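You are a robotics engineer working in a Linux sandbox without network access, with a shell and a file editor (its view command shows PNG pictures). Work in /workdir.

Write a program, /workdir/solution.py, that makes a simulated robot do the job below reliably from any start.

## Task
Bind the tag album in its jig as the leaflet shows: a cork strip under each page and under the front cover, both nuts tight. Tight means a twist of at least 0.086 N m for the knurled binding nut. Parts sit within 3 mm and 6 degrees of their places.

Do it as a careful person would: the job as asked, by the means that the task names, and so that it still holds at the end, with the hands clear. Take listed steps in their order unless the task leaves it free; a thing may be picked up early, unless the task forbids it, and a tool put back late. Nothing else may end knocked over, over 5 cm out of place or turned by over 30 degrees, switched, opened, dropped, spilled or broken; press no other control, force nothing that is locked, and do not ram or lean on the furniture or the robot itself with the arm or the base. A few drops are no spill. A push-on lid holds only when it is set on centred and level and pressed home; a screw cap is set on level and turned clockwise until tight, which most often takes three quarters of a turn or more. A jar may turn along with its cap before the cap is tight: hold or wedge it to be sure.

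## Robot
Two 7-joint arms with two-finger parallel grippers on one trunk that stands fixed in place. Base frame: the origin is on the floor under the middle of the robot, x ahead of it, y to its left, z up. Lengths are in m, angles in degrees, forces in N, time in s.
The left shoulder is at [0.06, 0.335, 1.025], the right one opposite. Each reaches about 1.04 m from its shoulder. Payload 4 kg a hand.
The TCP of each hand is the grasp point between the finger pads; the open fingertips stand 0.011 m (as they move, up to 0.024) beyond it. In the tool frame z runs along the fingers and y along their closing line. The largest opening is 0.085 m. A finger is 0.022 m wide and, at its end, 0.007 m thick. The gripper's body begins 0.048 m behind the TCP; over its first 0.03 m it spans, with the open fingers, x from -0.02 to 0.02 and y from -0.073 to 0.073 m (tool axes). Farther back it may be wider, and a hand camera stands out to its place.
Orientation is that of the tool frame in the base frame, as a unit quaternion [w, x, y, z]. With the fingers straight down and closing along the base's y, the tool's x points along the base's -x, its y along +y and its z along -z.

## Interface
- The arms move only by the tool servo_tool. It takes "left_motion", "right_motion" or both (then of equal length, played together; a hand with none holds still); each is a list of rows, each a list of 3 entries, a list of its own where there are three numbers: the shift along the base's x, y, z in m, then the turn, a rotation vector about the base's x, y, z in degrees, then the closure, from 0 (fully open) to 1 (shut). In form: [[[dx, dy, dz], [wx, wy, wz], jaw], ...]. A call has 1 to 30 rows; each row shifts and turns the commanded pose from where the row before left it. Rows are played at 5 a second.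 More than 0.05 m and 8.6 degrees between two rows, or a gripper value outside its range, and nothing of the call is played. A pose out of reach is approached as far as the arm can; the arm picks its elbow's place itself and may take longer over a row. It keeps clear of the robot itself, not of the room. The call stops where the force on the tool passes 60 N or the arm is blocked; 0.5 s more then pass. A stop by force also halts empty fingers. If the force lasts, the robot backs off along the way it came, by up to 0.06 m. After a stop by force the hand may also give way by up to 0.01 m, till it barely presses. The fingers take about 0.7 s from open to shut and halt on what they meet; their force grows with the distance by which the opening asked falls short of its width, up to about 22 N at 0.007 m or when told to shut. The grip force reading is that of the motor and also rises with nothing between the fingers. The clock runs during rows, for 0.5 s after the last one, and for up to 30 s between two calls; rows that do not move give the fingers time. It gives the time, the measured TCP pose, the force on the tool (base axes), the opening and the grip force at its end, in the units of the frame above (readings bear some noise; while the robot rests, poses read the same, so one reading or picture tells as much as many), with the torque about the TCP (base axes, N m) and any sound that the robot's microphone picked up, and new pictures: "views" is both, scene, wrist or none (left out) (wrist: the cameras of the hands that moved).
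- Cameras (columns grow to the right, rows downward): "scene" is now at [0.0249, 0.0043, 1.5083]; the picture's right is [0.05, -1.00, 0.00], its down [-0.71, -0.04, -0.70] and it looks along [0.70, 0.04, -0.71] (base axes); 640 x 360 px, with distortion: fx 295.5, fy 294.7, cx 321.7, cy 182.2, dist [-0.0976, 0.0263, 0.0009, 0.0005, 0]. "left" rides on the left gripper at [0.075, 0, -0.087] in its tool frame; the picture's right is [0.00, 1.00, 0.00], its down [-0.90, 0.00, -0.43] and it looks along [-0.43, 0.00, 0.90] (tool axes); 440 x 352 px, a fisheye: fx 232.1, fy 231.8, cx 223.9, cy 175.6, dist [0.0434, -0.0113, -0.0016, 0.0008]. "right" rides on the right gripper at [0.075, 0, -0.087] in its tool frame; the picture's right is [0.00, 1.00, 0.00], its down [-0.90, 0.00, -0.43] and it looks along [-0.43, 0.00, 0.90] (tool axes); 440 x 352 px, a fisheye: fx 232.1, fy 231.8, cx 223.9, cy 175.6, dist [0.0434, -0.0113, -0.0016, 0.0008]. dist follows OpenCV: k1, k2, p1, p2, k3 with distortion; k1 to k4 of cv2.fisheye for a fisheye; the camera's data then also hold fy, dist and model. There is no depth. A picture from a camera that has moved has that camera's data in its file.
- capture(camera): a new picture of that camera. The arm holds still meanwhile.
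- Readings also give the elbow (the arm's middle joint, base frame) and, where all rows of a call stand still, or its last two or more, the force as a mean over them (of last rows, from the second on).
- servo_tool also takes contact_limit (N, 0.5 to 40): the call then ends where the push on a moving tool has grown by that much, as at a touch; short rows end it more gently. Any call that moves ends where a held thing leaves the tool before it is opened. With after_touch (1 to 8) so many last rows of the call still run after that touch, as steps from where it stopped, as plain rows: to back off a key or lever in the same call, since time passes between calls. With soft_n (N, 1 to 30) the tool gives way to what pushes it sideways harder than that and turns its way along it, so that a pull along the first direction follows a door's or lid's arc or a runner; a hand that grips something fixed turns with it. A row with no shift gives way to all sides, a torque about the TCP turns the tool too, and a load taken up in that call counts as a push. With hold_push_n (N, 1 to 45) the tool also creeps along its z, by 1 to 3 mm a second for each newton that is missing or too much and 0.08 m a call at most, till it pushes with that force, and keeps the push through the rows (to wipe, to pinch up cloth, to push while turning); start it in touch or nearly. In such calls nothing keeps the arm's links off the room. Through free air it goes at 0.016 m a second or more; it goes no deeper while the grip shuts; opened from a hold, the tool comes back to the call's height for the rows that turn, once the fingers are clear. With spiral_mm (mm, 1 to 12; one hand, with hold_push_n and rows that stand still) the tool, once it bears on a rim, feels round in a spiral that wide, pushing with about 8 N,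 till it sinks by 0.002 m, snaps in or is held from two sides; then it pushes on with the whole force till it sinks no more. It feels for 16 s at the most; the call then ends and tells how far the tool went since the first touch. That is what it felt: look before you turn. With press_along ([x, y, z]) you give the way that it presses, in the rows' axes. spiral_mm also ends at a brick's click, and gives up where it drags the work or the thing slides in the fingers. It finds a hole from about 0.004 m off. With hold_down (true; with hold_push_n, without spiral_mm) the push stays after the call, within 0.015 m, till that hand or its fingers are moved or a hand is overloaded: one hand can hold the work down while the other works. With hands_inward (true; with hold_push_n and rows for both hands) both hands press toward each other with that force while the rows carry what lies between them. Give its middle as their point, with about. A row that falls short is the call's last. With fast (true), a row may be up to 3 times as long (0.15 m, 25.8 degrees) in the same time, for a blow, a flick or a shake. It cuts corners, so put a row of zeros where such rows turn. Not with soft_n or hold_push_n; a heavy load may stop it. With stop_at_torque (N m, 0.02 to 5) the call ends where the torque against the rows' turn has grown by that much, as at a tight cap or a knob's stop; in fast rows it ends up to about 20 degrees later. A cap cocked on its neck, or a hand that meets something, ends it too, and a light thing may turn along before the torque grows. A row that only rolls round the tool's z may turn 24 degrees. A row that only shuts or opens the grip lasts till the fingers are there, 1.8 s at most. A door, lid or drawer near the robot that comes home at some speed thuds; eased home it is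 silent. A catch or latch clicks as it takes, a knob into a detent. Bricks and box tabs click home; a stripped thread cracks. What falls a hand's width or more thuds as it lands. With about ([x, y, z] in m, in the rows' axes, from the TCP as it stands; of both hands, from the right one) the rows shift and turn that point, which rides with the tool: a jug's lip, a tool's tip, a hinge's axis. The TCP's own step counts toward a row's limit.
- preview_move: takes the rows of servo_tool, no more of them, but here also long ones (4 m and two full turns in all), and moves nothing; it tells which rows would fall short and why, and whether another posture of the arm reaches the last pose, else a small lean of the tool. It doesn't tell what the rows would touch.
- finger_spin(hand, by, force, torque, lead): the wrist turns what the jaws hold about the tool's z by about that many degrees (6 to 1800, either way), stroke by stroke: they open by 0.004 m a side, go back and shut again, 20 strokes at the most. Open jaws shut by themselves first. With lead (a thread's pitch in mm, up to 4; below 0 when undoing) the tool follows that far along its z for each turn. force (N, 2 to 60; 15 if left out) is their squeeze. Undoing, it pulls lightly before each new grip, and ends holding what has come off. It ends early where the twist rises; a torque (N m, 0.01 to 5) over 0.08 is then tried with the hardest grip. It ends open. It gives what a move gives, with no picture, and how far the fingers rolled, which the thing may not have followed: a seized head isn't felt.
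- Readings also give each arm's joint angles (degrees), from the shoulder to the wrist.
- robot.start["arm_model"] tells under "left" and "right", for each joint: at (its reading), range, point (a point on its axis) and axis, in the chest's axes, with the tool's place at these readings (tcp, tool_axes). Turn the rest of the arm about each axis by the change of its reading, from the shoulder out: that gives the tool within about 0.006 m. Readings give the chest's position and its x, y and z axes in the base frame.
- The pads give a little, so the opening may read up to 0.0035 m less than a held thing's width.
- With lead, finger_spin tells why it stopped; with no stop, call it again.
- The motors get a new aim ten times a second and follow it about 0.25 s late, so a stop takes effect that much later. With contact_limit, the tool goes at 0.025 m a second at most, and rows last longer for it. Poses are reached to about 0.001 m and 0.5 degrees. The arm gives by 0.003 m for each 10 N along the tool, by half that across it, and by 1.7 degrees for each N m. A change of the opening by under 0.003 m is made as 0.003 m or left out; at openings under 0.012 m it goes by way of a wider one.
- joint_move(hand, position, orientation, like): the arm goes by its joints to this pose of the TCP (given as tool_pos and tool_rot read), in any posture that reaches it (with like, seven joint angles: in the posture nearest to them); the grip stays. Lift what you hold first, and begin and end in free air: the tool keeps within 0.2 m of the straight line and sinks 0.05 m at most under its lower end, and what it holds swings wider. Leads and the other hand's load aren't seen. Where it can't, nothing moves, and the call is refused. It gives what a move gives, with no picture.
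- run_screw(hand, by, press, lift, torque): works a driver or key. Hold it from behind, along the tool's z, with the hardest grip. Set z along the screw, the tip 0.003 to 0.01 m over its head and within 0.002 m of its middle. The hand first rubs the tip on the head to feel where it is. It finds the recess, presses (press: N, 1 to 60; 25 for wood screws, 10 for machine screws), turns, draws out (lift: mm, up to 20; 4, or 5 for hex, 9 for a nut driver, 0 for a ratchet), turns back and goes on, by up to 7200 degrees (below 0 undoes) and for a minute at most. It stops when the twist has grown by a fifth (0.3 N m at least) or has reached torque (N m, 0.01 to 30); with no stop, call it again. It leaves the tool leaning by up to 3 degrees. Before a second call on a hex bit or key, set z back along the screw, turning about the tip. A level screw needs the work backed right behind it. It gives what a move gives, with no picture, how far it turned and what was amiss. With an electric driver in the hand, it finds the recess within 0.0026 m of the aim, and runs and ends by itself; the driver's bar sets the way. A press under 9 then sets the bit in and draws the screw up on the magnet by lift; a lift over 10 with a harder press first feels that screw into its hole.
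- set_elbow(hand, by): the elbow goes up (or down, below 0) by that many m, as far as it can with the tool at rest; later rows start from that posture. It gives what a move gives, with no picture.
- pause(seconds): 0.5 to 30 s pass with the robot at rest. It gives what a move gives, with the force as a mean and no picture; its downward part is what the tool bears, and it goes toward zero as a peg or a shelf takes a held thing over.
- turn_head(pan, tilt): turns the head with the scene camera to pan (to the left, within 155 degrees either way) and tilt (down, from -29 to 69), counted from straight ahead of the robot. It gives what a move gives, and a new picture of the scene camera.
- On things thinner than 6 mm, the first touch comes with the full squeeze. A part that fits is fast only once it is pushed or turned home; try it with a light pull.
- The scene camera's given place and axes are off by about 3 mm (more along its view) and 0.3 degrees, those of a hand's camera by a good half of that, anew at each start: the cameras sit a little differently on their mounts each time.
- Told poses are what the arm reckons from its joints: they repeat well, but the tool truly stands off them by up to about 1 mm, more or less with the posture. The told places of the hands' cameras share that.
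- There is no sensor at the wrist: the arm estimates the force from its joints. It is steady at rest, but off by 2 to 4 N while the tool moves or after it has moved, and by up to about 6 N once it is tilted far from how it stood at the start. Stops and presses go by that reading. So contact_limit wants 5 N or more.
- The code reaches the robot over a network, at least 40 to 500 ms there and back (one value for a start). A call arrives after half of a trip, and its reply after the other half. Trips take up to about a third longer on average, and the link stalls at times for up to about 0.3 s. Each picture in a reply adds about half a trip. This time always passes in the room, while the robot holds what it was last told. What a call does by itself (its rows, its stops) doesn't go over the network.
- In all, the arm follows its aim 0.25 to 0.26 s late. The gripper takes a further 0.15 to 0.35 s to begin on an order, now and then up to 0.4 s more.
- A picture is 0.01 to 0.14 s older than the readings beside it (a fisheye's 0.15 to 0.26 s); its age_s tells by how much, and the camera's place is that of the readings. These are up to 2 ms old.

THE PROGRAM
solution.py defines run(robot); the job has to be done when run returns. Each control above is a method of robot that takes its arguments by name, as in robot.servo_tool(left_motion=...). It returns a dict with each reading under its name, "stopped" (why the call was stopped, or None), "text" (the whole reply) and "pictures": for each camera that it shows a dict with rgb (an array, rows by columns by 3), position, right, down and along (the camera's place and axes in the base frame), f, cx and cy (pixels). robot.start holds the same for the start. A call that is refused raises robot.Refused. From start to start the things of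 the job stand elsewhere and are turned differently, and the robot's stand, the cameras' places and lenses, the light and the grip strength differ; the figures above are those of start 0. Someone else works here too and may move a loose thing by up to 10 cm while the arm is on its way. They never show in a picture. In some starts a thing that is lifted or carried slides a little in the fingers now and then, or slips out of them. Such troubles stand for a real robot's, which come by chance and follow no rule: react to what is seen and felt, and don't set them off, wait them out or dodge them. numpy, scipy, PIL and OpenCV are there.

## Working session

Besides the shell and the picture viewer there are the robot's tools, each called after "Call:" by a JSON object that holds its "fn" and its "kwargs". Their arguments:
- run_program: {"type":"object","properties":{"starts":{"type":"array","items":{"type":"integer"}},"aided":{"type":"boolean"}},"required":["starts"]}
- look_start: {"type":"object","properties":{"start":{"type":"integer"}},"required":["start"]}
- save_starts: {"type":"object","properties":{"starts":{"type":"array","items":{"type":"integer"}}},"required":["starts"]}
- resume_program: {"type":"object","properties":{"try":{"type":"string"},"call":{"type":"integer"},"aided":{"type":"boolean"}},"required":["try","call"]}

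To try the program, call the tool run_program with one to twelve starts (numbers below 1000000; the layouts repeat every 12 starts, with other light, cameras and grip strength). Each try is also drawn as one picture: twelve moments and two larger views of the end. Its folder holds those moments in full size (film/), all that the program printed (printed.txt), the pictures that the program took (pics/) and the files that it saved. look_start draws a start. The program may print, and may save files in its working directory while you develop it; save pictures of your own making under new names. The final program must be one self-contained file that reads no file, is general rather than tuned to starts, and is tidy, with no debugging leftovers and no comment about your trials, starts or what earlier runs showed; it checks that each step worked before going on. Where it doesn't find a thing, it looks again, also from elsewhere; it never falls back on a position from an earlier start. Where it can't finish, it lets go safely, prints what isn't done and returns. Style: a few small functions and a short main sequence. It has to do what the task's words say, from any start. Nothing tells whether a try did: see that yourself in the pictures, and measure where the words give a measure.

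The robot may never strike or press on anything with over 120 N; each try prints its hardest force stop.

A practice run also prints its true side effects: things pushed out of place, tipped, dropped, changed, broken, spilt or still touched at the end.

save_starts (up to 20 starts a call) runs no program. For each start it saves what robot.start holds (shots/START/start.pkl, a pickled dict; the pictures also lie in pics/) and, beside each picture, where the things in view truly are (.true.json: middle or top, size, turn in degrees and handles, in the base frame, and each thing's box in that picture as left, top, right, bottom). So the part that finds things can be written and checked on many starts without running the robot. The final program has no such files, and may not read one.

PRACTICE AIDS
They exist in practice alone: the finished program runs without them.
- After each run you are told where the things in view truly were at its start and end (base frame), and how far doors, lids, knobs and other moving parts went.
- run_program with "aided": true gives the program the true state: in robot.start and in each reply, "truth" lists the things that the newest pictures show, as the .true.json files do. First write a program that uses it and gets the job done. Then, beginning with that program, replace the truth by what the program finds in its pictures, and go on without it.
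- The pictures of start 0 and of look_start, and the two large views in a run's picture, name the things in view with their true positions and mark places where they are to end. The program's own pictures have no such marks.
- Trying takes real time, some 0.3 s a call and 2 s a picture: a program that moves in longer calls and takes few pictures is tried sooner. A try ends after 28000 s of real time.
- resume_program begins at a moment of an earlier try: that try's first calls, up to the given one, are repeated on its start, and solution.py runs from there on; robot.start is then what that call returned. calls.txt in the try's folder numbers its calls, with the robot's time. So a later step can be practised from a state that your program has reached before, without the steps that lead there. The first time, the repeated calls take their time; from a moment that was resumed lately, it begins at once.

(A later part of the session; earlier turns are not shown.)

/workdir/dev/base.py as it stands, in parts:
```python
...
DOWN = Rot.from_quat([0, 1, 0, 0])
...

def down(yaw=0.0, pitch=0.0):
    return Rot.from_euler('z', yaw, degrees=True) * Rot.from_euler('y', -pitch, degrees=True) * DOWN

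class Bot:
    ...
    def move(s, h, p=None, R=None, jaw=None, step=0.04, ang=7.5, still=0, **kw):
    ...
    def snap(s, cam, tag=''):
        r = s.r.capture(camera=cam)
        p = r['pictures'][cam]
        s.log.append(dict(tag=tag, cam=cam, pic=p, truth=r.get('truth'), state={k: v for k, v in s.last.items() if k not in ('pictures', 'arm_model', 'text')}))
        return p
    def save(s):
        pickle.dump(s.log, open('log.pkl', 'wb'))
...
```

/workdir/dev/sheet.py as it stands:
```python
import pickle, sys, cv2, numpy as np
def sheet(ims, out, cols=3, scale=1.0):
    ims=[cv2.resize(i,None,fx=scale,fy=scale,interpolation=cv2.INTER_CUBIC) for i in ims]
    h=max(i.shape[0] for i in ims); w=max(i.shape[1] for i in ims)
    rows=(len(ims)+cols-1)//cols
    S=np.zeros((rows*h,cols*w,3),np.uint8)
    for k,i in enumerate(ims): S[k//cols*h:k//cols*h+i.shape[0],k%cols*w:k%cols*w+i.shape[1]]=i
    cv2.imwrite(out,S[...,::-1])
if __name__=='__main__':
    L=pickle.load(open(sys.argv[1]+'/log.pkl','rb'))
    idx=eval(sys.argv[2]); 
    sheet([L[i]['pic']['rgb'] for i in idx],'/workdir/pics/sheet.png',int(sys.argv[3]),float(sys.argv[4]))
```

```bash
cd /workdir; cat runs/004_start0/printed.txt | cut -c1-220; python3 dev/sheet.py runs/004_start0 "range(0,2)" 2 1.5
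```

```text
above pos [0.6104, -0.03, 0.8353] rot [0.001, 0.0, 1.0, -0.003] F [0.7, 1.1, -0.5] M [-0.12, 0.07, 0.0] gap 0.085 gf 0.1 stop None t 6.5
stopped: stopped in row 16 (left hand): the force on the tool changed by as much as was asked; the commanded pose now lies on the row's line, as far along as the tool got
touch 0.00 pos [0.6101, -0.0305, 0.8105] rot [0.001, 0.0, 1.0, 0.001] F [1.5, 0.7, 0.6] M [-0.09, 0.32, 0.06] gap 0.085 gf 0.1 stop stopped in row 16 (left hand): the force on the tool changed by as much as was asked; th
pause pos [0.6101, -0.0307, 0.8105] rot [0.001, 0.0, 1.0, 0.001] F [1.5, 0.6, 0.4] M [-0.1, 0.31, 0.06] gap 0.085 gf 0.2 stop None t 11.6
above pos [0.6097, -0.0297, 0.834] rot [0.001, 0.0, 1.0, 0.001] F [0.3, 0.8, -0.2] M [0.04, 0.03, -0.01] gap 0.0683 gf 0.1 stop None t 13.2
stopped: stopped in row 14 (left hand): the force on the tool changed by as much as was asked; the commanded pose now lies on the row's line, as far along as the tool got
touch 0.20 pos [0.6105, -0.0297, 0.8163] rot [0.001, 0.0, 1.0, 0.001] F [-0.1, 0.4, 1.3] M [-0.02, -0.08, 0.12] gap 0.0683 gf 0.1 stop stopped in row 14 (left hand): the force on the tool changed by as much as was asked;
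pause pos [0.6106, -0.03, 0.8164] rot [0.001, 0.0, 1.0, 0.001] F [0.0, 0.2, 0.9] M [-0.01, -0.09, 0.13] gap 0.0683 gf 0.2 stop None t 17.8
above pos [0.6094, -0.0295, 0.8347] rot [-0.003, 0.0, 1.0, 0.0] F [-0.1, 1.4, 1.5] M [-0.34, -0.01, -0.05] gap 0.0554 gf 0.1 stop None t 19.4
stopped: stopped in row 13 (left hand): the force on the tool changed by as much as was asked; the commanded pose now lies on the row's line, as far along as the tool got
touch 0.35 pos [0.6094, -0.0299, 0.8194] rot [-0.001, -0.001, 1.0, 0.0] F [0.3, 1.1, 0.9] M [-0.23, 0.05, 0.01] gap 0.0554 gf 0.1 stop stopped in row 13 (left hand): the force on the tool changed by as much as was asked;
pause pos [0.6094, -0.03, 0.8194] rot [-0.001, -0.001, 1.0, 0.0] F [0.7, 1.0, 0.7] M [-0.22, 0.05, 0.02] gap 0.0554 gf 0.1 stop None t 23.8
above pos [0.6099, -0.029, 0.8347] rot [0.001, 0.0, 1.0, -0.001] F [1.3, -0.4, 0.2] M [-0.02, 0.21, 0.04] gap 0.0343 gf 0.1 stop None t 25.4
stopped: stopped in row 10 (left hand): the force on the tool changed by as much as was asked; the commanded pose now lies on the row's line, as far along as the tool got
touch 0.60 pos [0.6095, -0.0302, 0.8226] rot [0.0, -0.001, 1.0, -0.001] F [0.6, 0.0, 1.0] M [0.14, 0.09, 0.24] gap 0.0343 gf 0.7 stop stopped in row 10 (left hand): the force on the tool changed by as much as was asked; 
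pause pos [0.6095, -0.0304, 0.8227] rot [0.0, 0.0, 1.0, -0.001] F [0.8, -0.3, 0.4] M [0.12, 0.07, 0.24] gap 0.0343 gf 0.3 stop None t 29.2
above pos [0.6104, -0.0299, 0.8347] rot [0.0, 0.0, 1.0, -0.001] F [-1.3, 0.3, 0.5] M [-0.08, -0.3, -0.1] gap 0.0203 gf 0.2 stop None t 30.9
stopped: stopped in row 10 (left hand): the force on the tool changed by as much as was asked; the commanded pose now lies on the row's line, as far along as the tool got
touch 0.76 pos [0.6105, -0.0299, 0.8234] rot [0.0, 0.0, 1.0, -0.001] F [-0.6, 1.3, 1.1] M [-0.01, -0.2, 0.1] gap 0.0203 gf 0.3 stop stopped in row 10 (left hand): the force on the tool changed by as much as was asked; th
pause pos [0.6106, -0.0301, 0.8235] rot [0.0, 0.0, 1.0, -0.001] F [-0.4, 0.9, 0.5] M [-0.03, -0.21, 0.1] gap 0.0203 gf 0.1 stop None t 34.7
above pos [0.6095, -0.0294, 0.8348] rot [0.001, 0.0, 1.0, 0.003] F [0.5, -0.3, 0.6] M [-0.03, 0.02, -0.06] gap 0.0125 gf 0.0 stop None t 36.4
stopped: stopped in row 10 (left hand): the force on the tool changed by as much as was asked; the commanded pose now lies on the row's line, as far along as the tool got
touch 0.85 pos [0.6101, -0.0291, 0.8239] rot [0.001, 0.0, 1.0, 0.003] F [0.6, -0.1, 0.9] M [0.02, 0.1, 0.02] gap 0.0125 gf 0.0 stop stopped in row 10 (left hand): the force on the tool changed by as much as was asked; th
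pause pos [0.6101, -0.0293, 0.8239] rot [0.001, 0.0, 1.0, 0.003] F [0.6, -0.5, 0.2] M [0.02, 0.09, 0.02] gap 0.0125 gf 0.0 stop None t 40.2
above pos [0.6096, -0.0302, 0.8348] rot [0.001, 0.0, 1.0, -0.002] F [-0.3, -1.7, -0.1] M [0.23, -0.11, -0.03] gap 0.0 gf 16.3 stop None t 41.8
stopped: stopped in row 10 (left hand): the force on the tool changed by as much as was asked; the commanded pose now lies on the row's line, as far along as the tool got
touch 1.00 pos [0.6098, -0.0303, 0.8233] rot [-0.003, -0.001, 1.0, -0.002] F [0.2, 0.6, 0.5] M [-0.11, -0.27, 0.16] gap 0.0 gf 16.0 stop stopped in row 10 (left hand): the force on the tool changed by as much as was aske
pause pos [0.6098, -0.0305, 0.8233] rot [-0.003, 0.0, 1.0, -0.002] F [0.3, 0.4, -0.2] M [-0.14, -0.27, 0.16] gap 0.0 gf 16.7 stop None t 45.6
beside pos [0.7151, 0.1144, 0.829] rot [0.0, 0.0, 1.0, 0.002] F [-0.4, 0.9, 0.8] M [-0.14, -0.07, 0.17] gap 0.0 gf 15.7 stop None t 50.7
push pos [0.7169, 0.0881, 0.8293] rot [0.004, -0.002, 1.0, 0.0] F [-0.6, 3.1, 2.9] M [0.25, -0.01, 0.16] gap 0.0 gf 15.6 stop None t 54.5
pause pos [0.7169, 0.0881, 0.8293] rot [0.004, -0.002, 1.0, 0.001] F [-0.6, 3.1, 2.9] M [0.27, -0.01, 0.16] gap 0.0 gf 16.6 stop None t 55.7
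[{'name': 'cork strip', 'centre': [0.734, -0.166, 0.812], 'size': [0.104, 0.015, 0.005], 'yaw': -3.0, 'tilt': 0, 'foot_top_z': [0.81, 0.815]}, {'name': 'green page', 'centre': [0.715, 0.359, 0.814], 'size': [0.13, 0.056,
```

```bash
cd /workdir; python3 - <<'EOF'
import re
s=open('dev/base.py').read()
s=s.replace('''def down(yaw=0.0, pitch=0.0):
    return Rot.from_euler('z', yaw, degrees=True) * Rot.from_euler('y', -pitch, degrees=True) * DOWN
''','''def down(yaw=0.0, fwd=0.0, side=0.0):
    """fwd: fingertips lean out along +x; side: fingertips lean along +y"""
    return Rot.from_rotvec([side, -fwd, 0], degrees=True) * Rot.from_euler('z', yaw, degrees=True) * DOWN

def brief(h, r, tag=''):
    print(tag, 'pos', r[h + '_tool_pos'], 'rot', r[h + '_tool_rot'], 'F', r[h + '_ft_force'], 'M', r[h + '_moment'], 'gap', r[h + '_finger_gap'], 'gf', r[h + '_grip_force'], 'J', r[h + '_joint angles'], 'stop', (r['stopped'] or '')[:60], 't', r['clock'], [(k, r[k]) for k in r if 'sound' in k or 'reach' in k or 'heard' in k])
''')
open('dev/base.py','w').write(s)
EOF
cat > dev/explore3.py <<'EOF'
def run(robot):
    b = Bot(robot)
    b.move('right', [0.45, -0.33, 1.03], down(-90))
    b.move('left', [0.45, 0.33, 1.03], down(90))
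    b.snap('scene', 'scene')
    for h, s in (('left', 1), ('right', -1)):
        for y in (0.27, 0.04):
            r = b.move(h, [0.62, s * y, 1.0], down(180, 15), ang=8); brief(h, r)
            b.snap(h, 'survey')
        r = b.move(h, [0.60, s * 0.1, 1.0], down(s * 90, 10), ang=8); brief(h, r)
        b.snap(h, 'survey90')
        r = b.move(h, [0.5, s * 0.33, 1.03], down(s * 90), ang=8)
    b.save()
EOF
cat dev/base.py dev/explore3.py > solution.py
```

```text
(no output)
```

Call:
{"fn": "run_program", "kwargs": {"starts": [0,1,2,3,4,5,6,7,8,9,10,11], "aided": true}}

```text
start 0: the program ran to its end; ended at 28 s after 17 calls; force stops 0; side effects: none; picture: runs/005_start0/film.png
truly, at the start (base frame, m): cork strip middle [0.734, -0.166, 0.812], turned -3.0 degrees; green page middle [0.715, 0.359, 0.814], turned 175.0 degrees; cork strip middle [0.731, -0.211, 0.812], turned -3.0 degrees; pink page middle [0.699, 0.19, 0.814], turned 175.0 degrees; cork strip middle [0.728, -0.256, 0.812], turned -3.0 degrees; brown front cover middle [0.707, 0.274, 0.811], turned 175.0 degrees; knurled binding nut middle [0.633, 0.112, 0.806], turned -16.0 degrees; knurled binding nut middle [0.64, 0.043, 0.806], turned -64.0 degrees; page rest middle [0.707, 0.274, 0.805], turned -95.0 degrees; blue back cover middle [0.725, 0.01, 0.835], turned -90.0 degrees; binding jig middle [0.725, 0.01, 0.811], turned -90.0 degrees
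truly, at the end (base frame, m): cork strip middle [0.734, -0.166, 0.812], turned -3.0 degrees; green page middle [0.715, 0.359, 0.814], turned 175.0 degrees; cork strip middle [0.731, -0.211, 0.812], turned -3.0 degrees; pink page middle [0.699, 0.19, 0.814], turned 175.0 degrees; cork strip middle [0.728, -0.256, 0.812], turned -3.0 degrees; brown front cover middle [0.707, 0.274, 0.811], turned 175.0 degrees; knurled binding nut middle [0.633, 0.112, 0.806], turned -16.0 degrees; knurled binding nut middle [0.64, 0.043, 0.806], turned -64.0 degrees; page rest middle [0.707, 0.274, 0.805], turned -95.0 degrees; strip rest middle [0.731, -0.211, 0.805], turned -93.0 degrees; sheet of pink paper middle [0.47, -0.63, 0.76], its own corners [[0.366, -0.555, 0.76], [0.374, -0.715, 0.76], [0.574, -0.705, 0.76], [0.566, -0.545, 0.76]], 100% lying open; top left small parts cabinet drawer middle [0.825, -0.605, 0.994], slid to 0.0 (shut 0.0, open 0.125); blue back cover middle [0.725, 0.01, 0.835], turned -90.0 degrees; middle left small parts cabinet drawer middle [0.825, -0.605, 0.897], slid to 0.0 (shut 0.0, open 0.125); binding jig middle [0.725, 0.01, 0.811], turned -90.0 degrees
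truly, parts that move: bottom left small parts cabinet drawer slides from 0 (shut) to 125 (open) mm: 0 at the start, 0 to 0 on the way, 0 at the end; middle left small parts cabinet drawer slides from 0 (shut) to 125 (open) mm: 0 at the start, 0 to 0 on the way, 0 at the end; top left small parts cabinet drawer slides from 0 (shut) to 125 (open) mm: 0 at the start, 0 to 0 on the way, 0 at the end
 pos [0.6203, 0.2701, 1.0001] rot [-0.001, 0.992, -0.001, 0.126] F [0.7, -0.5, -0.6] M [-0.03, 0.4, -0.14] gap 0.085 gf 0.1 J [10.4, 26.6, 5.2, 82.3, -0.7, 56.9, -5.7] stop  t 9.6 []
 pos [0.62, 0.0394, 1.0005] rot [-0.002, 0.991, -0.001, 0.131] F [1.3, -0.4, -0.1] M [0.02, 0.24, -0.09] gap 0.085 gf 0.1 J [34.3, 36.9, 6.0, 64.6, 4.5, 65.7, -31.1] stop  t 11.6 []
 pos [0.5995, 0.101, 0.9997] rot [-0.058, 0.705, -0.705, 0.06] F [-0.2, 0.8, -0.4] M [-0.04, -0.15, -0.11] gap 0.085 gf 0.1 J [16.1, 34.7, -16.5, 69.0, 14.7, 69.3, 56.7] stop  t 14.9 []
 pos [0.6207, -0.2707, 1.0003] rot [-0.002, 0.992, 0.0, 0.13] F [0.2, 0.5, -1.2] M [0.01, -0.13, 0.0] gap 0.085 gf 0.1 J [-6.8, 28.2, -21.5, 82.0, 15.1, 57.4, -17.7] stop  t 20.3 []
 pos [0.6187, -0.0402, 1.0005] rot [0.0, 0.991, 0.0, 0.131] F [-0.3, -0.7, -0.8] M [0.0, -0.06, 0.18] gap 0.085 gf 0.1 J [21.5, 38.2, -19.2, 64.3, 22.0, 67.8, -41.9] stop  t 22.6 []
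 pos [0.5999, -0.1001, 1.0004] rot [0.062, 0.704, 0.705, 0.06] F [-0.4, 0.9, 0.4] M [0.17, -0.21, -0.04] gap 0.085 gf 0.1 J [4.7, 39.2, -40.8, 68.5, 31.8, 73.6, 45.8] stop  t 25.9 []

start 1: the program ran to its end; ended at 35 s after 17 calls; force stops 0; side effects: none; picture: runs/005_start1/film.png
truly, at the start (base frame, m): cork strip middle [0.669, -0.138, 0.812], turned 26.0 degrees; green page middle [0.656, 0.379, 0.814], turned -180.0 degrees; cork strip middle [0.689, -0.178, 0.812], turned 26.0 degrees; pink page middle [0.657, 0.209, 0.814], turned -180.0 degrees; cork strip middle [0.708, -0.219, 0.812], turned 26.0 degrees; brown front cover middle [0.657, 0.294, 0.811], turned -180.0 degrees; knurled binding nut middle [0.639, 0.026, 0.806], turned 30.0 degrees; knurled binding nut middle [0.65, 0.084, 0.806], turned -114.0 degrees; strip rest middle [0.689, -0.178, 0.805], turned -64.0 degrees
truly, at the end (base frame, m): cork strip middle [0.669, -0.138, 0.812], turned 26.0 degrees; green page middle [0.656, 0.379, 0.814], turned -180.0 degrees; cork strip middle [0.689, -0.178, 0.812], turned 26.0 degrees; pink page middle [0.657, 0.209, 0.814], turned -180.0 degrees; cork strip middle [0.708, -0.219, 0.812], turned 26.0 degrees; brown front cover middle [0.657, 0.294, 0.811], turned -180.0 degrees; knurled binding nut middle [0.639, 0.026, 0.806], turned 30.0 degrees; knurled binding nut middle [0.65, 0.084, 0.806], turned -114.0 degrees; page rest middle [0.657, 0.294, 0.805], turned -90.0 degrees; strip rest middle [0.689, -0.178, 0.805], turned -64.0 degrees; sheet of pink paper middle [0.47, -0.63, 0.76], its own corners [[0.366, -0.555, 0.76], [0.374, -0.715, 0.76], [0.574, -0.705, 0.76], [0.566, -0.545, 0.76]], 100%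 lying open; top left small parts cabinet drawer middle [0.825, -0.605, 0.994], slid to 0.0 (shut 0.0, open 0.125); blue back cover middle [0.725, 0.01, 0.835], turned -90.0 degrees; middle left small parts cabinet drawer middle [0.825, -0.605, 0.897], slid to 0.0 (shut 0.0, open 0.125); binding jig middle [0.725, 0.01, 0.811], turned -90.0 degrees
truly, parts that move: top left small parts cabinet drawer slides from 0 (shut) to 125 (open) mm: 0 at the start, 0 to 0 on the way, 0 at the end; middle left small parts cabinet drawer slides from 0 (shut) to 125 (open) mm: 0 at the start, 0 to 0 on the way, 0 at the end; bottom left small parts cabinet drawer slides from 0 (shut) to 125 (open) mm: 0 at the start, 0 to 0 on the way, 0 at the end
 pos [0.6201, 0.2698, 1.0009] rot [-0.002, 0.992, 0.001, 0.126] F [0.1, -0.9, -2.0] M [0.2, -0.02, 0.0] gap 0.0853 gf 0.0 J [20.5, 27.2, 21.0, 82.5, -10.0, 57.7, 1.4] stop  t 10.4 []
 pos [0.6202, 0.0394, 1.0008] rot [-0.003, 0.991, -0.001, 0.131] F [-3.0, -0.6, -0.3] M [0.12, -0.43, -0.04] gap 0.0853 gf 0.1 J [42.3, 37.6, 22.0, 64.9, -7.1, 66.1, -23.9] stop  t 13.2 []
 pos [0.6004, 0.1009, 0.999] rot [0.058, -0.703, 0.706, -0.064] F [-0.2, 0.4, -2.9] M [-0.03, -0.06, 0.01] gap 0.0853 gf 0.1 J [23.8, 33.4, -1.7, 69.9, 5.0, 67.6, 63.5] stop  t 17.1 []
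 pos [0.6204, -0.269, 0.9998] rot [-0.003, 0.992, 0.0, 0.129] F [-0.6, -1.8, 1.5] M [0.3, -0.04, -0.08] gap 0.0853 gf 0.0 J [158.7, -31.1, 138.1, 83.6, 27.4, 59.6, -25.1] stop  t 24.2 []
 pos [0.6195, -0.0613, 0.9998] rot [0.0, 0.991, 0.0, 0.133] F [-0.4, 0.9, 3.5] M [-0.05, -0.04, -0.05] gap 0.0853 gf 0.0 J [175.4, -60.3, 90.2, 69.5, 75.9, 93.8, -65.7] stop  t 27.9 [('right hand out of reach, approached as far as the arm can', 'row 6 (row 6: joint 1 at its end (1 is at the shoulder); short by 0.021 m and 0.0 degrees)')]
 pos [0.6003, -0.1, 1.0002] rot [0.059, 0.704, 0.705, 0.06] F [0.2, 0.0, 1.6] M [0.05, 0.16, -0.12] gap 0.0853 gf 0.0 J [170.6, -62.5, 84.1, 70.9, 74.2, 99.6, 25.9] stop  t 31.9 []

start 2: the program ran to its end; ended at 21 s after 17 calls; force stops 0; side effects: none; picture: runs/005_start2/film.png
truly, at the start (base frame, m): cork strip middle [0.664, -0.132, 0.812], turned 13.0 degrees; green page middle [0.706, 0.376, 0.814], turned 172.0 degrees; cork strip middle [0.674, -0.176, 0.812], turned 13.0 degrees; pink page middle [0.682, 0.208, 0.814], turned 172.0 degrees; cork strip middle [0.685, -0.219, 0.812], turned 13.0 degrees; brown front cover middle [0.694, 0.292, 0.811], turned 172.0 degrees; knurled binding nut middle [0.636, -0.062, 0.806], turned -64.0 degrees; knurled binding nut middle [0.656, 0.031, 0.806], turned -81.0 degrees; strip rest middle [0.674, -0.176, 0.805], turned -77.0 degrees; blue back cover middle [0.725, 0.01, 0.835], turned -90.0 degrees; page rest middle [0.694, 0.292, 0.805], turned -98.0 degrees; sheet of pink paper middle [0.47, -0.63, 0.76], its own corners [[0.366, -0.555, 0.76], [0.374, -0.715, 0.76], [0.574, -0.705, 0.76], [0.566, -0.545, 0.76]], 100% lying open; binding jig middle [0.725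, 0.01, 0.811], turned -90.0 degrees; top left small parts cabinet drawer middle [0.825, -0.605, 0.994], slid to 0.0 (shut 0.0, open 0.125)
truly, at the end (base frame, m): cork strip middle [0.664, -0.132, 0.812], turned 13.0 degrees; green page middle [0.706, 0.376, 0.814], turned 172.0 degrees; cork strip middle [0.674, -0.176, 0.812], turned 13.0 degrees; pink page middle [0.682, 0.208, 0.814], turned 172.0 degrees; cork strip middle [0.685, -0.219, 0.812], turned 13.0 degrees; brown front cover middle [0.694, 0.292, 0.811], turned 172.0 degrees; knurled binding nut middle [0.636, -0.062, 0.806], turned -64.0 degrees; knurled binding nut middle [0.656, 0.031, 0.806], turned -81.0 degrees; page rest middle [0.694, 0.292, 0.805], turned -98.0 degrees; strip rest middle [0.674, -0.176, 0.805], turned -77.0 degrees; sheet of pink paper middle [0.47, -0.63, 0.76], its own corners [[0.366, -0.555, 0.76], [0.374, -0.715, 0.76], [0.574, -0.705, 0.76], [0.566, -0.545, 0.76]], 100% lying open; blue back cover middle [0.725, 0.01, 0.835], turned -90.0 degrees; binding jig middle [0.725, 0.01, 0.811], turned -90.0 degrees
truly, parts that move: top left small parts cabinet drawer slides from 0 (shut) to 125 (open) mm: 0 at the start, 0 to 0 on the way, 0 at the end
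 pos [0.6201, 0.2699, 0.9995] rot [-0.002, 0.992, 0.001, 0.129] F [0.0, 0.2, 0.9] M [-0.03, 0.17, 0.12] gap 0.0852 gf 0.1 J [11.8, 26.4, 7.3, 82.7, -1.8, 56.3, -5.0] stop  t 9.0 []
 pos [0.6193, 0.0402, 1.0006] rot [0.0, 0.992, -0.003, 0.13] F [-1.0, 0.5, 0.0] M [0.0, -0.19, -0.08] gap 0.0852 gf 0.2 J [34.8, 36.8, 7.5, 64.7, 2.9, 65.8, -29.8] stop  t 11.0 []
 pos [0.6008, 0.1002, 1.0004] rot [-0.061, 0.705, -0.704, 0.062] F [-0.1, -1.2, -0.4] M [0.26, -0.02, -0.03] gap 0.0852 gf 0.2 J [17.2, 34.4, -14.6, 69.2, 13.9, 68.9, 57.1] stop  t 14.3 []
 pos [0.4598, -0.3404, 1.0423] rot [0.001, 0.517, 0.856, 0.001] F [1.2, 0.1, 0.3] M [-0.03, 0.23, 0.27] gap 0.0852 gf 0.0 J [43.2, 62.8, 123.3, 93.6, -57.0, 117.3, -175.3] stop  t 17.6 [('right hand out of reach, approached as far as the arm can', 'row 1 (row 1: joint 6, 7 at its end (1 is at the shoulder); short by 0.012 m and 8.0 degrees)')]
 pos [0.4598, -0.3404, 1.0423] rot [0.001, 0.517, 0.856, 0.001] F [1.3, 0.1, 0.2] M [-0.03, 0.24, 0.27] gap 0.0852 gf 0.0 J [43.2, 62.8, 123.3, 93.6, -57.0, 117.4, -175.3] stop  t 18.7 [('right hand out of reach, approached as far as the arm can', 'row 1 (row 1: joint 6, 7 at its end (1 is at the shoulder); short by 0.023 m and 8.0 degrees)')]
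 pos [0.4609, -0.3404, 1.0412] rot [0.001, 0.517, 0.856, 0.001] F [0.9, 0.0, -0.3] M [0.01, 0.18, 0.28] gap 0.0852 gf 0.1 J [43.1, 62.9, 123.2, 93.6, -57.2, 117.3, -175.4] stop  t 19.7 [('right hand out of reach, approached as far as the arm can', 'row 1 (row 1: joint 6, 7 at its end (1 is at the shoulder); short by 0.034 m and 4.0 degrees)')]

start 3: the program ran to its end; ended at 31 s after 17 calls; force stops 0; side effects: none; picture: runs/005_start3/film.png
truly, at the start (base frame, m): cork strip middle [0.723, -0.129, 0.812], turned 8.0 degrees; green page middle [0.75, 0.336, 0.814], turned 169.0 degrees; cork strip middle [0.729, -0.174, 0.812], turned 8.0 degrees; pink page middle [0.717, 0.169, 0.814], turned 169.0 degrees; cork strip middle [0.735, -0.218, 0.812], turned 8.0 degrees; brown front cover middle [0.734, 0.253, 0.811], turned 169.0 degrees; knurled binding nut middle [0.7, 0.037, 0.806], turned -109.0 degrees; knurled binding nut middle [0.664, -0.037, 0.806], turned -74.0 degrees
truly, at the end (base frame, m): cork strip middle [0.723, -0.129, 0.812], turned 8.0 degrees; green page middle [0.75, 0.336, 0.814], turned 169.0 degrees; cork strip middle [0.729, -0.174, 0.812], turned 8.0 degrees; pink page middle [0.717, 0.169, 0.814], turned 169.0 degrees; cork strip middle [0.735, -0.218, 0.812], turned 8.0 degrees; brown front cover middle [0.734, 0.253, 0.811], turned 169.0 degrees; knurled binding nut middle [0.7, 0.037, 0.806], turned -109.0 degrees; knurled binding nut middle [0.664, -0.037, 0.806], turned -74.0 degrees; page rest middle [0.734, 0.253, 0.805], turned -101.0 degrees; strip rest middle [0.729, -0.174, 0.805], turned -82.0 degrees; sheet of pink paper middle [0.52, -0.63, 0.76], its own corners [[0.416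, -0.555, 0.76], [0.424, -0.715, 0.76], [0.624, -0.705, 0.76], [0.616, -0.545, 0.76]], 100% lying open
truly, parts that move: top left small parts cabinet drawer slides from 0 (shut) to 125 (open) mm: 0 at the start, 0 to 0 on the way, 0 at the end; middle left small parts cabinet drawer slides from 0 (shut) to 125 (open) mm: 0 at the start, 0 to 0 on the way, 0 at the end
 pos [0.6207, 0.27, 0.9994] rot [-0.001, 0.992, 0.003, 0.129] F [0.2, 0.8, 1.6] M [0.01, 0.01, -0.05] gap 0.0852 gf 0.0 J [15.6, 26.6, 13.3, 82.8, -5.5, 56.5, -2.3] stop  t 10.0 []
 pos [0.6196, 0.04, 1.0005] rot [-0.003, 0.992, -0.001, 0.13] F [-0.8, 0.5, 0.0] M [0.11, -0.26, 0.01] gap 0.0852 gf 0.2 J [38.7, 37.2, 15.0, 64.6, -1.9, 66.1, -27.0] stop  t 12.4 []
 pos [0.6003, 0.0998, 1.0011] rot [0.061, -0.703, 0.706, -0.062] F [0.5, -0.4, 2.1] M [0.15, -0.15, -0.23] gap 0.0852 gf 0.1 J [20.7, 33.8, -8.1, 69.2, 9.6, 68.5, 60.4] stop  t 16.0 []
 pos [0.6205, -0.2699, 0.9994] rot [-0.001, 0.992, -0.001, 0.129] F [-3.3, 0.6, 0.5] M [-0.1, -0.33, -0.16] gap 0.0852 gf 0.1 J [-9.8, 29.2, -26.9, 81.8, 18.7, 58.2, -20.5] stop  t 22.6 []
 pos [0.6203, -0.0402, 0.9996] rot [0.001, 0.992, -0.001, 0.129] F [-0.8, 0.0, 1.0] M [-0.05, -0.07, -0.28] gap 0.0852 gf 0.0 J [19.2, 39.4, -24.3, 63.5, 25.9, 69.3, -44.1] stop  t 24.9 []
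 pos [0.5993, -0.1005, 1.0004] rot [0.062, 0.701, 0.707, 0.063] F [-0.3, 2.2, 1.9] M [-0.44, 0.06, -0.17] gap 0.0852 gf 0.0 J [2.4, 40.5, -46.1, 68.8, 35.6, 74.6, 43.7] stop  t 28.7 []

start 4: the program ran to its end; ended at 30 s after 17 calls; force stops 0; side effects: none; picture: runs/005_start4/film.png
truly, at the start (base frame, m): cork strip middle [0.657, -0.173, 0.812], turned 5.0 degrees; green page middle [0.691, 0.327, 0.814], turned 174.0 degrees; cork strip middle [0.661, -0.218, 0.812], turned 5.0 degrees; pink page middle [0.674, 0.158, 0.814], turned 174.0 degrees; cork strip middle [0.665, -0.263, 0.812], turned 5.0 degrees; brown front cover middle [0.682, 0.242, 0.811], turned 174.0 degrees; knurled binding nut middle [0.647, 0.011, 0.806], turned -88.0 degrees; knurled binding nut middle [0.647, -0.028, 0.806], turned -38.0 degrees; blue back cover middle [0.725, -0.04, 0.835], turned -90.0 degrees; binding jig middle [0.725, -0.04, 0.811], turned -90.0 degrees
truly, at the end (base frame, m): cork strip middle [0.657, -0.173, 0.812], turned 5.0 degrees; green page middle [0.691, 0.327, 0.814], turned 174.0 degrees; cork strip middle [0.661, -0.218, 0.812], turned 5.0 degrees; pink page middle [0.674, 0.158, 0.814], turned 174.0 degrees; cork strip middle [0.665, -0.263, 0.812], turned 5.0 degrees; brown front cover middle [0.682, 0.242, 0.811], turned 174.0 degrees; knurled binding nut middle [0.647, 0.011, 0.806], turned -88.0 degrees; knurled binding nut middle [0.647, -0.028, 0.806], turned -38.0 degrees; strip rest middle [0.661, -0.218, 0.805], turned -85.0 degrees; page rest middle [0.682, 0.242, 0.805], turned -96.0 degrees; blue back cover middle [0.725, -0.04, 0.835], turned -90.0 degrees; binding jig middle [0.725, -0.04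, 0.811], turned -90.0 degrees; sheet of pink paper middle [0.47, -0.68, 0.76], its own corners [[0.366, -0.605, 0.76], [0.374, -0.765, 0.76], [0.574, -0.755, 0.76], [0.566, -0.595, 0.76]], 100% lying open
truly, parts that move: top left small parts cabinet drawer slides from 0 (shut) to 125 (open) mm: 0 at the start, 0 to 0 on the way, 0 at the end; middle left small parts cabinet drawer slides from 0 (shut) to 125 (open) mm: 0 at the start, 0 to 0 on the way, 0 at the end
 pos [0.6214, 0.2696, 0.9998] rot [-0.001, 0.992, 0.002, 0.127] F [-0.4, -0.7, 3.4] M [0.01, 0.1, -0.01] gap 0.0851 gf 0.0 J [20.3, 27.3, 20.9, 82.5, -10.2, 57.4, 1.4] stop  t 9.9 []
 pos [0.6192, 0.0401, 1.0003] rot [0.0, 0.991, -0.003, 0.132] F [-0.2, -0.1, 1.5] M [0.09, -0.05, -0.2] gap 0.0851 gf 0.1 J [41.3, 37.1, 20.1, 65.6, -5.9, 65.2, -24.3] stop  t 12.3 []
 pos [0.6008, 0.1002, 1.0009] rot [0.06, -0.704, 0.705, -0.062] F [-0.7, 0.6, 1.5] M [-0.01, -0.11, -0.13] gap 0.0851 gf 0.1 J [24.1, 33.5, -1.6, 69.4, 5.3, 68.1, 63.1] stop  t 15.7 []
 pos [0.6211, -0.2695, 0.9996] rot [0.0, 0.992, 0.002, 0.129] F [1.6, 0.5, -1.3] M [-0.05, 0.08, 0.09] gap 0.0851 gf 0.1 J [159.0, -31.1, 138.4, 83.5, 27.4, 59.7, -24.9] stop  t 21.1 []
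 pos [0.6199, -0.0619, 0.9999] rot [-0.002, 0.991, -0.002, 0.132] F [0.8, -1.4, -0.1] M [0.23, 0.07, 0.08] gap 0.0851 gf 0.0 J [175.3, -60.9, 88.9, 69.5, 76.8, 94.5, -66.0] stop  t 24.4 [('right hand out of reach, approached as far as the arm can', 'row 6 (row 6: joint 1 at its end (1 is at the shoulder); short by 0.021 m and 0.0 degrees)')]
 pos [0.5989, -0.0998, 0.9999] rot [0.063, 0.704, 0.705, 0.062] F [1.0, -0.2, -0.1] M [0.1, 0.12, 0.02] gap 0.0851 gf 0.1 J [170.6, -62.9, 83.1, 71.7, 75.2, 100.0, 25.1] stop  t 27.8 []

start 5: the program ran to its end; ended at 28 s after 17 calls; force stops 0; side effects: none; picture: runs/005_start5/film.png
truly, at the start (base frame, m): cork strip middle [0.629, -0.18, 0.812], turned 20.0 degrees; green page middle [0.616, 0.321, 0.814], turned 178.0 degrees; cork strip middle [0.644, -0.222, 0.812], turned 20.0 degrees; pink page middle [0.611, 0.151, 0.814], turned 178.0 degrees; cork strip middle [0.66, -0.265, 0.812], turned 20.0 degrees; brown front cover middle [0.614, 0.236, 0.811], turned 178.0 degrees; knurled binding nut middle [0.69, 0.091, 0.806], turned 22.0 degrees; knurled binding nut middle [0.576, -0.092, 0.806], turned -78.0 degrees; strip rest middle [0.644, -0.222, 0.805], turned -70.0 degrees; page rest middle [0.614, 0.236, 0.805], turned -92.0 degrees; blue back cover middle [0.675, -0.04, 0.835], turned -90.0 degrees; binding jig middle [0.675, -0.04, 0.811], turned -90.0 degrees
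truly, at the end (base frame, m): cork strip middle [0.629, -0.18, 0.812], turned 20.0 degrees; green page middle [0.616, 0.321, 0.814], turned 178.0 degrees; cork strip middle [0.644, -0.222, 0.812], turned 20.0 degrees; pink page middle [0.611, 0.151, 0.814], turned 178.0 degrees; cork strip middle [0.66, -0.265, 0.812], turned 20.0 degrees; brown front cover middle [0.614, 0.236, 0.811], turned 178.0 degrees; knurled binding nut middle [0.69, 0.091, 0.806], turned 22.0 degrees; knurled binding nut middle [0.576, -0.092, 0.806], turned -78.0 degrees; page rest middle [0.614, 0.236, 0.805], turned -92.0 degrees; strip rest middle [0.644, -0.222, 0.805], turned -70.0 degrees; blue back cover middle [0.675, -0.04, 0.835], turned -90.0 degrees; binding jig middle [0.675, -0.04, 0.811], turned -90.0 degrees; top left small parts cabinet drawer middle [0.775, -0.655, 0.994], slid to 0.0 (shut 0.0, open 0.125); album leaflet middle [0.822, -0.06, 0.94], turned -88.0 degrees; middle left small parts cabinet drawer middle [0.775, -0.655, 0.897], slid to 0.0 (shut 0.0, open 0.125); sheet of pink paper middle [0.42, -0.68, 0.76], its own corners [[0.316, -0.605, 0.76], [0.324, -0.765, 0.76], [0.524, -0.755, 0.76], [0.516, -0.595, 0.76]], 100% lying open
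truly, parts that move: top left small parts cabinet drawer slides from 0 (shut) to 125 (open) mm: 0 at the start, 0 to 0 on the way, 0 at the end; middle left small parts cabinet drawer slides from 0 (shut) to 125 (open) mm: 0 at the start, 0 to 0 on the way, 0 at the end
 pos [0.6204, 0.2705, 1.001] rot [-0.002, 0.992, 0.005, 0.129] F [2.6, 0.8, 1.7] M [-0.3, 0.42, 0.12] gap 0.0853 gf 0.1 J [12.7, 26.4, 8.8, 82.6, -2.7, 56.5, -4.6] stop  t 9.6 []
 pos [0.6194, 0.0392, 0.9995] rot [-0.002, 0.992, -0.002, 0.13] F [2.6, 2.4, 0.1] M [-0.51, 0.35, -0.02] gap 0.0853 gf 0.1 J [35.7, 37.0, 9.0, 64.6, 2.2, 65.8, -29.5] stop  t 11.6 []
 pos [0.5998, 0.1015, 0.9998] rot [0.06, -0.703, 0.707, -0.059] F [2.5, 0.2, 0.7] M [0.09, 0.3, 0.19] gap 0.0853 gf 0.0 J [18.5, 34.3, -12.0, 69.1, 12.1, 69.0, 58.9] stop  t 14.8 []
 pos [0.6203, -0.2707, 1.0001] rot [-0.001, 0.992, 0.0, 0.13] F [-0.6, 0.2, -1.0] M [-0.17, -0.27, 0.18] gap 0.0853 gf 0.1 J [-11.3, 29.5, -29.3, 81.9, 20.2, 58.4, -21.5] stop  t 20.1 []
 pos [0.6206, -0.0404, 1.0] rot [0.001, 0.992, 0.002, 0.13] F [-0.2, -1.4, -0.1] M [0.05, -0.4, 0.27] gap 0.0853 gf 0.1 J [18.7, 39.5, -25.2, 63.6, 26.5, 69.2, -44.2] stop  t 22.1 []
 pos [0.5996, -0.099, 1.0002] rot [0.059, 0.705, 0.704, 0.061] F [0.3, -1.4, -0.9] M [0.04, -0.02, 0.2] gap 0.0853 gf 0.0 J [1.9, 41.4, -48.0, 68.3, 36.8, 75.5, 42.7] stop  t 25.4 []

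start 6: the program ran to its end; ended at 27 s after 17 calls; force stops 0; side effects: none; picture: runs/005_start6/film.png
truly, at the start (base frame, m): cork strip middle [0.73, -0.16, 0.812], turned -13.0 degrees; green page middle [0.753, 0.354, 0.814], turned 167.0 degrees; cork strip middle [0.72, -0.203, 0.812], turned -13.0 degrees; pink page middle [0.714, 0.189, 0.814], turned 167.0 degrees; cork strip middle [0.71, -0.247, 0.812], turned -13.0 degrees; brown front cover middle [0.733, 0.272, 0.811], turned 167.0 degrees; knurled binding nut middle [0.684, 0.087, 0.806], turned -87.0 degrees; knurled binding nut middle [0.678, -0.089, 0.806], turned -102.0 degrees
truly, at the end (base frame, m): cork strip middle [0.73, -0.16, 0.812], turned -13.0 degrees; green page middle [0.753, 0.354, 0.814], turned 167.0 degrees; cork strip middle [0.72, -0.203, 0.812], turned -13.0 degrees; pink page middle [0.714, 0.189, 0.814], turned 167.0 degrees; cork strip middle [0.71, -0.247, 0.812], turned -13.0 degrees; brown front cover middle [0.733, 0.272, 0.811], turned 167.0 degrees; knurled binding nut middle [0.684, 0.087, 0.806], turned -87.0 degrees; knurled binding nut middle [0.678, -0.089, 0.806], turned -102.0 degrees; page rest middle [0.733, 0.272, 0.805], turned -103.0 degrees; strip rest middle [0.72, -0.203, 0.805], turned -103.0 degrees; sheet of pink paper middle [0.52, -0.63, 0.76], its own corners [[0.416, -0.555, 0.76], [0.424, -0.715, 0.76], [0.624, -0.705, 0.76], [0.616, -0.545, 0.76]], 100% lying open
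truly, parts that move: top left small parts cabinet drawer slides from 0 (shut) to 125 (open) mm: 0 at the start, 0 to 0 on the way, 0 at the end; middle left small parts cabinet drawer slides from 0 (shut) to 125 (open) mm: 0 at the start, 0 to 0 on the way, 0 at the end
 pos [0.6199, 0.2703, 1.0] rot [0.002, 0.992, -0.004, 0.13] F [0.1, -0.2, -2.4] M [-0.07, -0.02, 0.01] gap 0.0852 gf 0.0 J [25.6, 27.7, 29.6, 83.6, -15.9, 57.6, 6.6] stop  t 9.2 []
 pos [0.6202, 0.0408, 1.0001] rot [-0.001, 0.992, 0.003, 0.129] F [1.1, 0.0, -0.8] M [-0.12, 0.22, 0.06] gap 0.0852 gf 0.1 J [46.2, 38.7, 30.8, 65.1, -13.8, 66.9, -19.9] stop  t 11.2 []
 pos [0.5994, 0.0993, 1.0006] rot [0.063, -0.702, 0.706, -0.064] F [1.2, -0.7, 0.8] M [0.0, 0.17, -0.03] gap 0.0852 gf 0.1 J [30.0, 33.1, 8.5, 70.3, -0.8, 67.4, 67.3] stop  t 14.4 []
 pos [0.6202, -0.271, 1.0002] rot [0.0, 0.991, -0.001, 0.132] F [-0.6, 0.1, 1.3] M [-0.05, 0.03, 0.11] gap 0.0852 gf 0.1 J [-10.2, 29.0, -27.4, 82.2, 19.2, 57.8, -20.9] stop  t 19.8 []
 pos [0.6208, -0.0403, 0.9995] rot [0.002, 0.991, 0.0, 0.132] F [-1.5, 0.0, 0.9] M [-0.09, -0.11, 0.11] gap 0.0852 gf 0.0 J [19.3, 39.3, -24.2, 63.8, 26.1, 68.9, -44.2] stop  t 21.8 []
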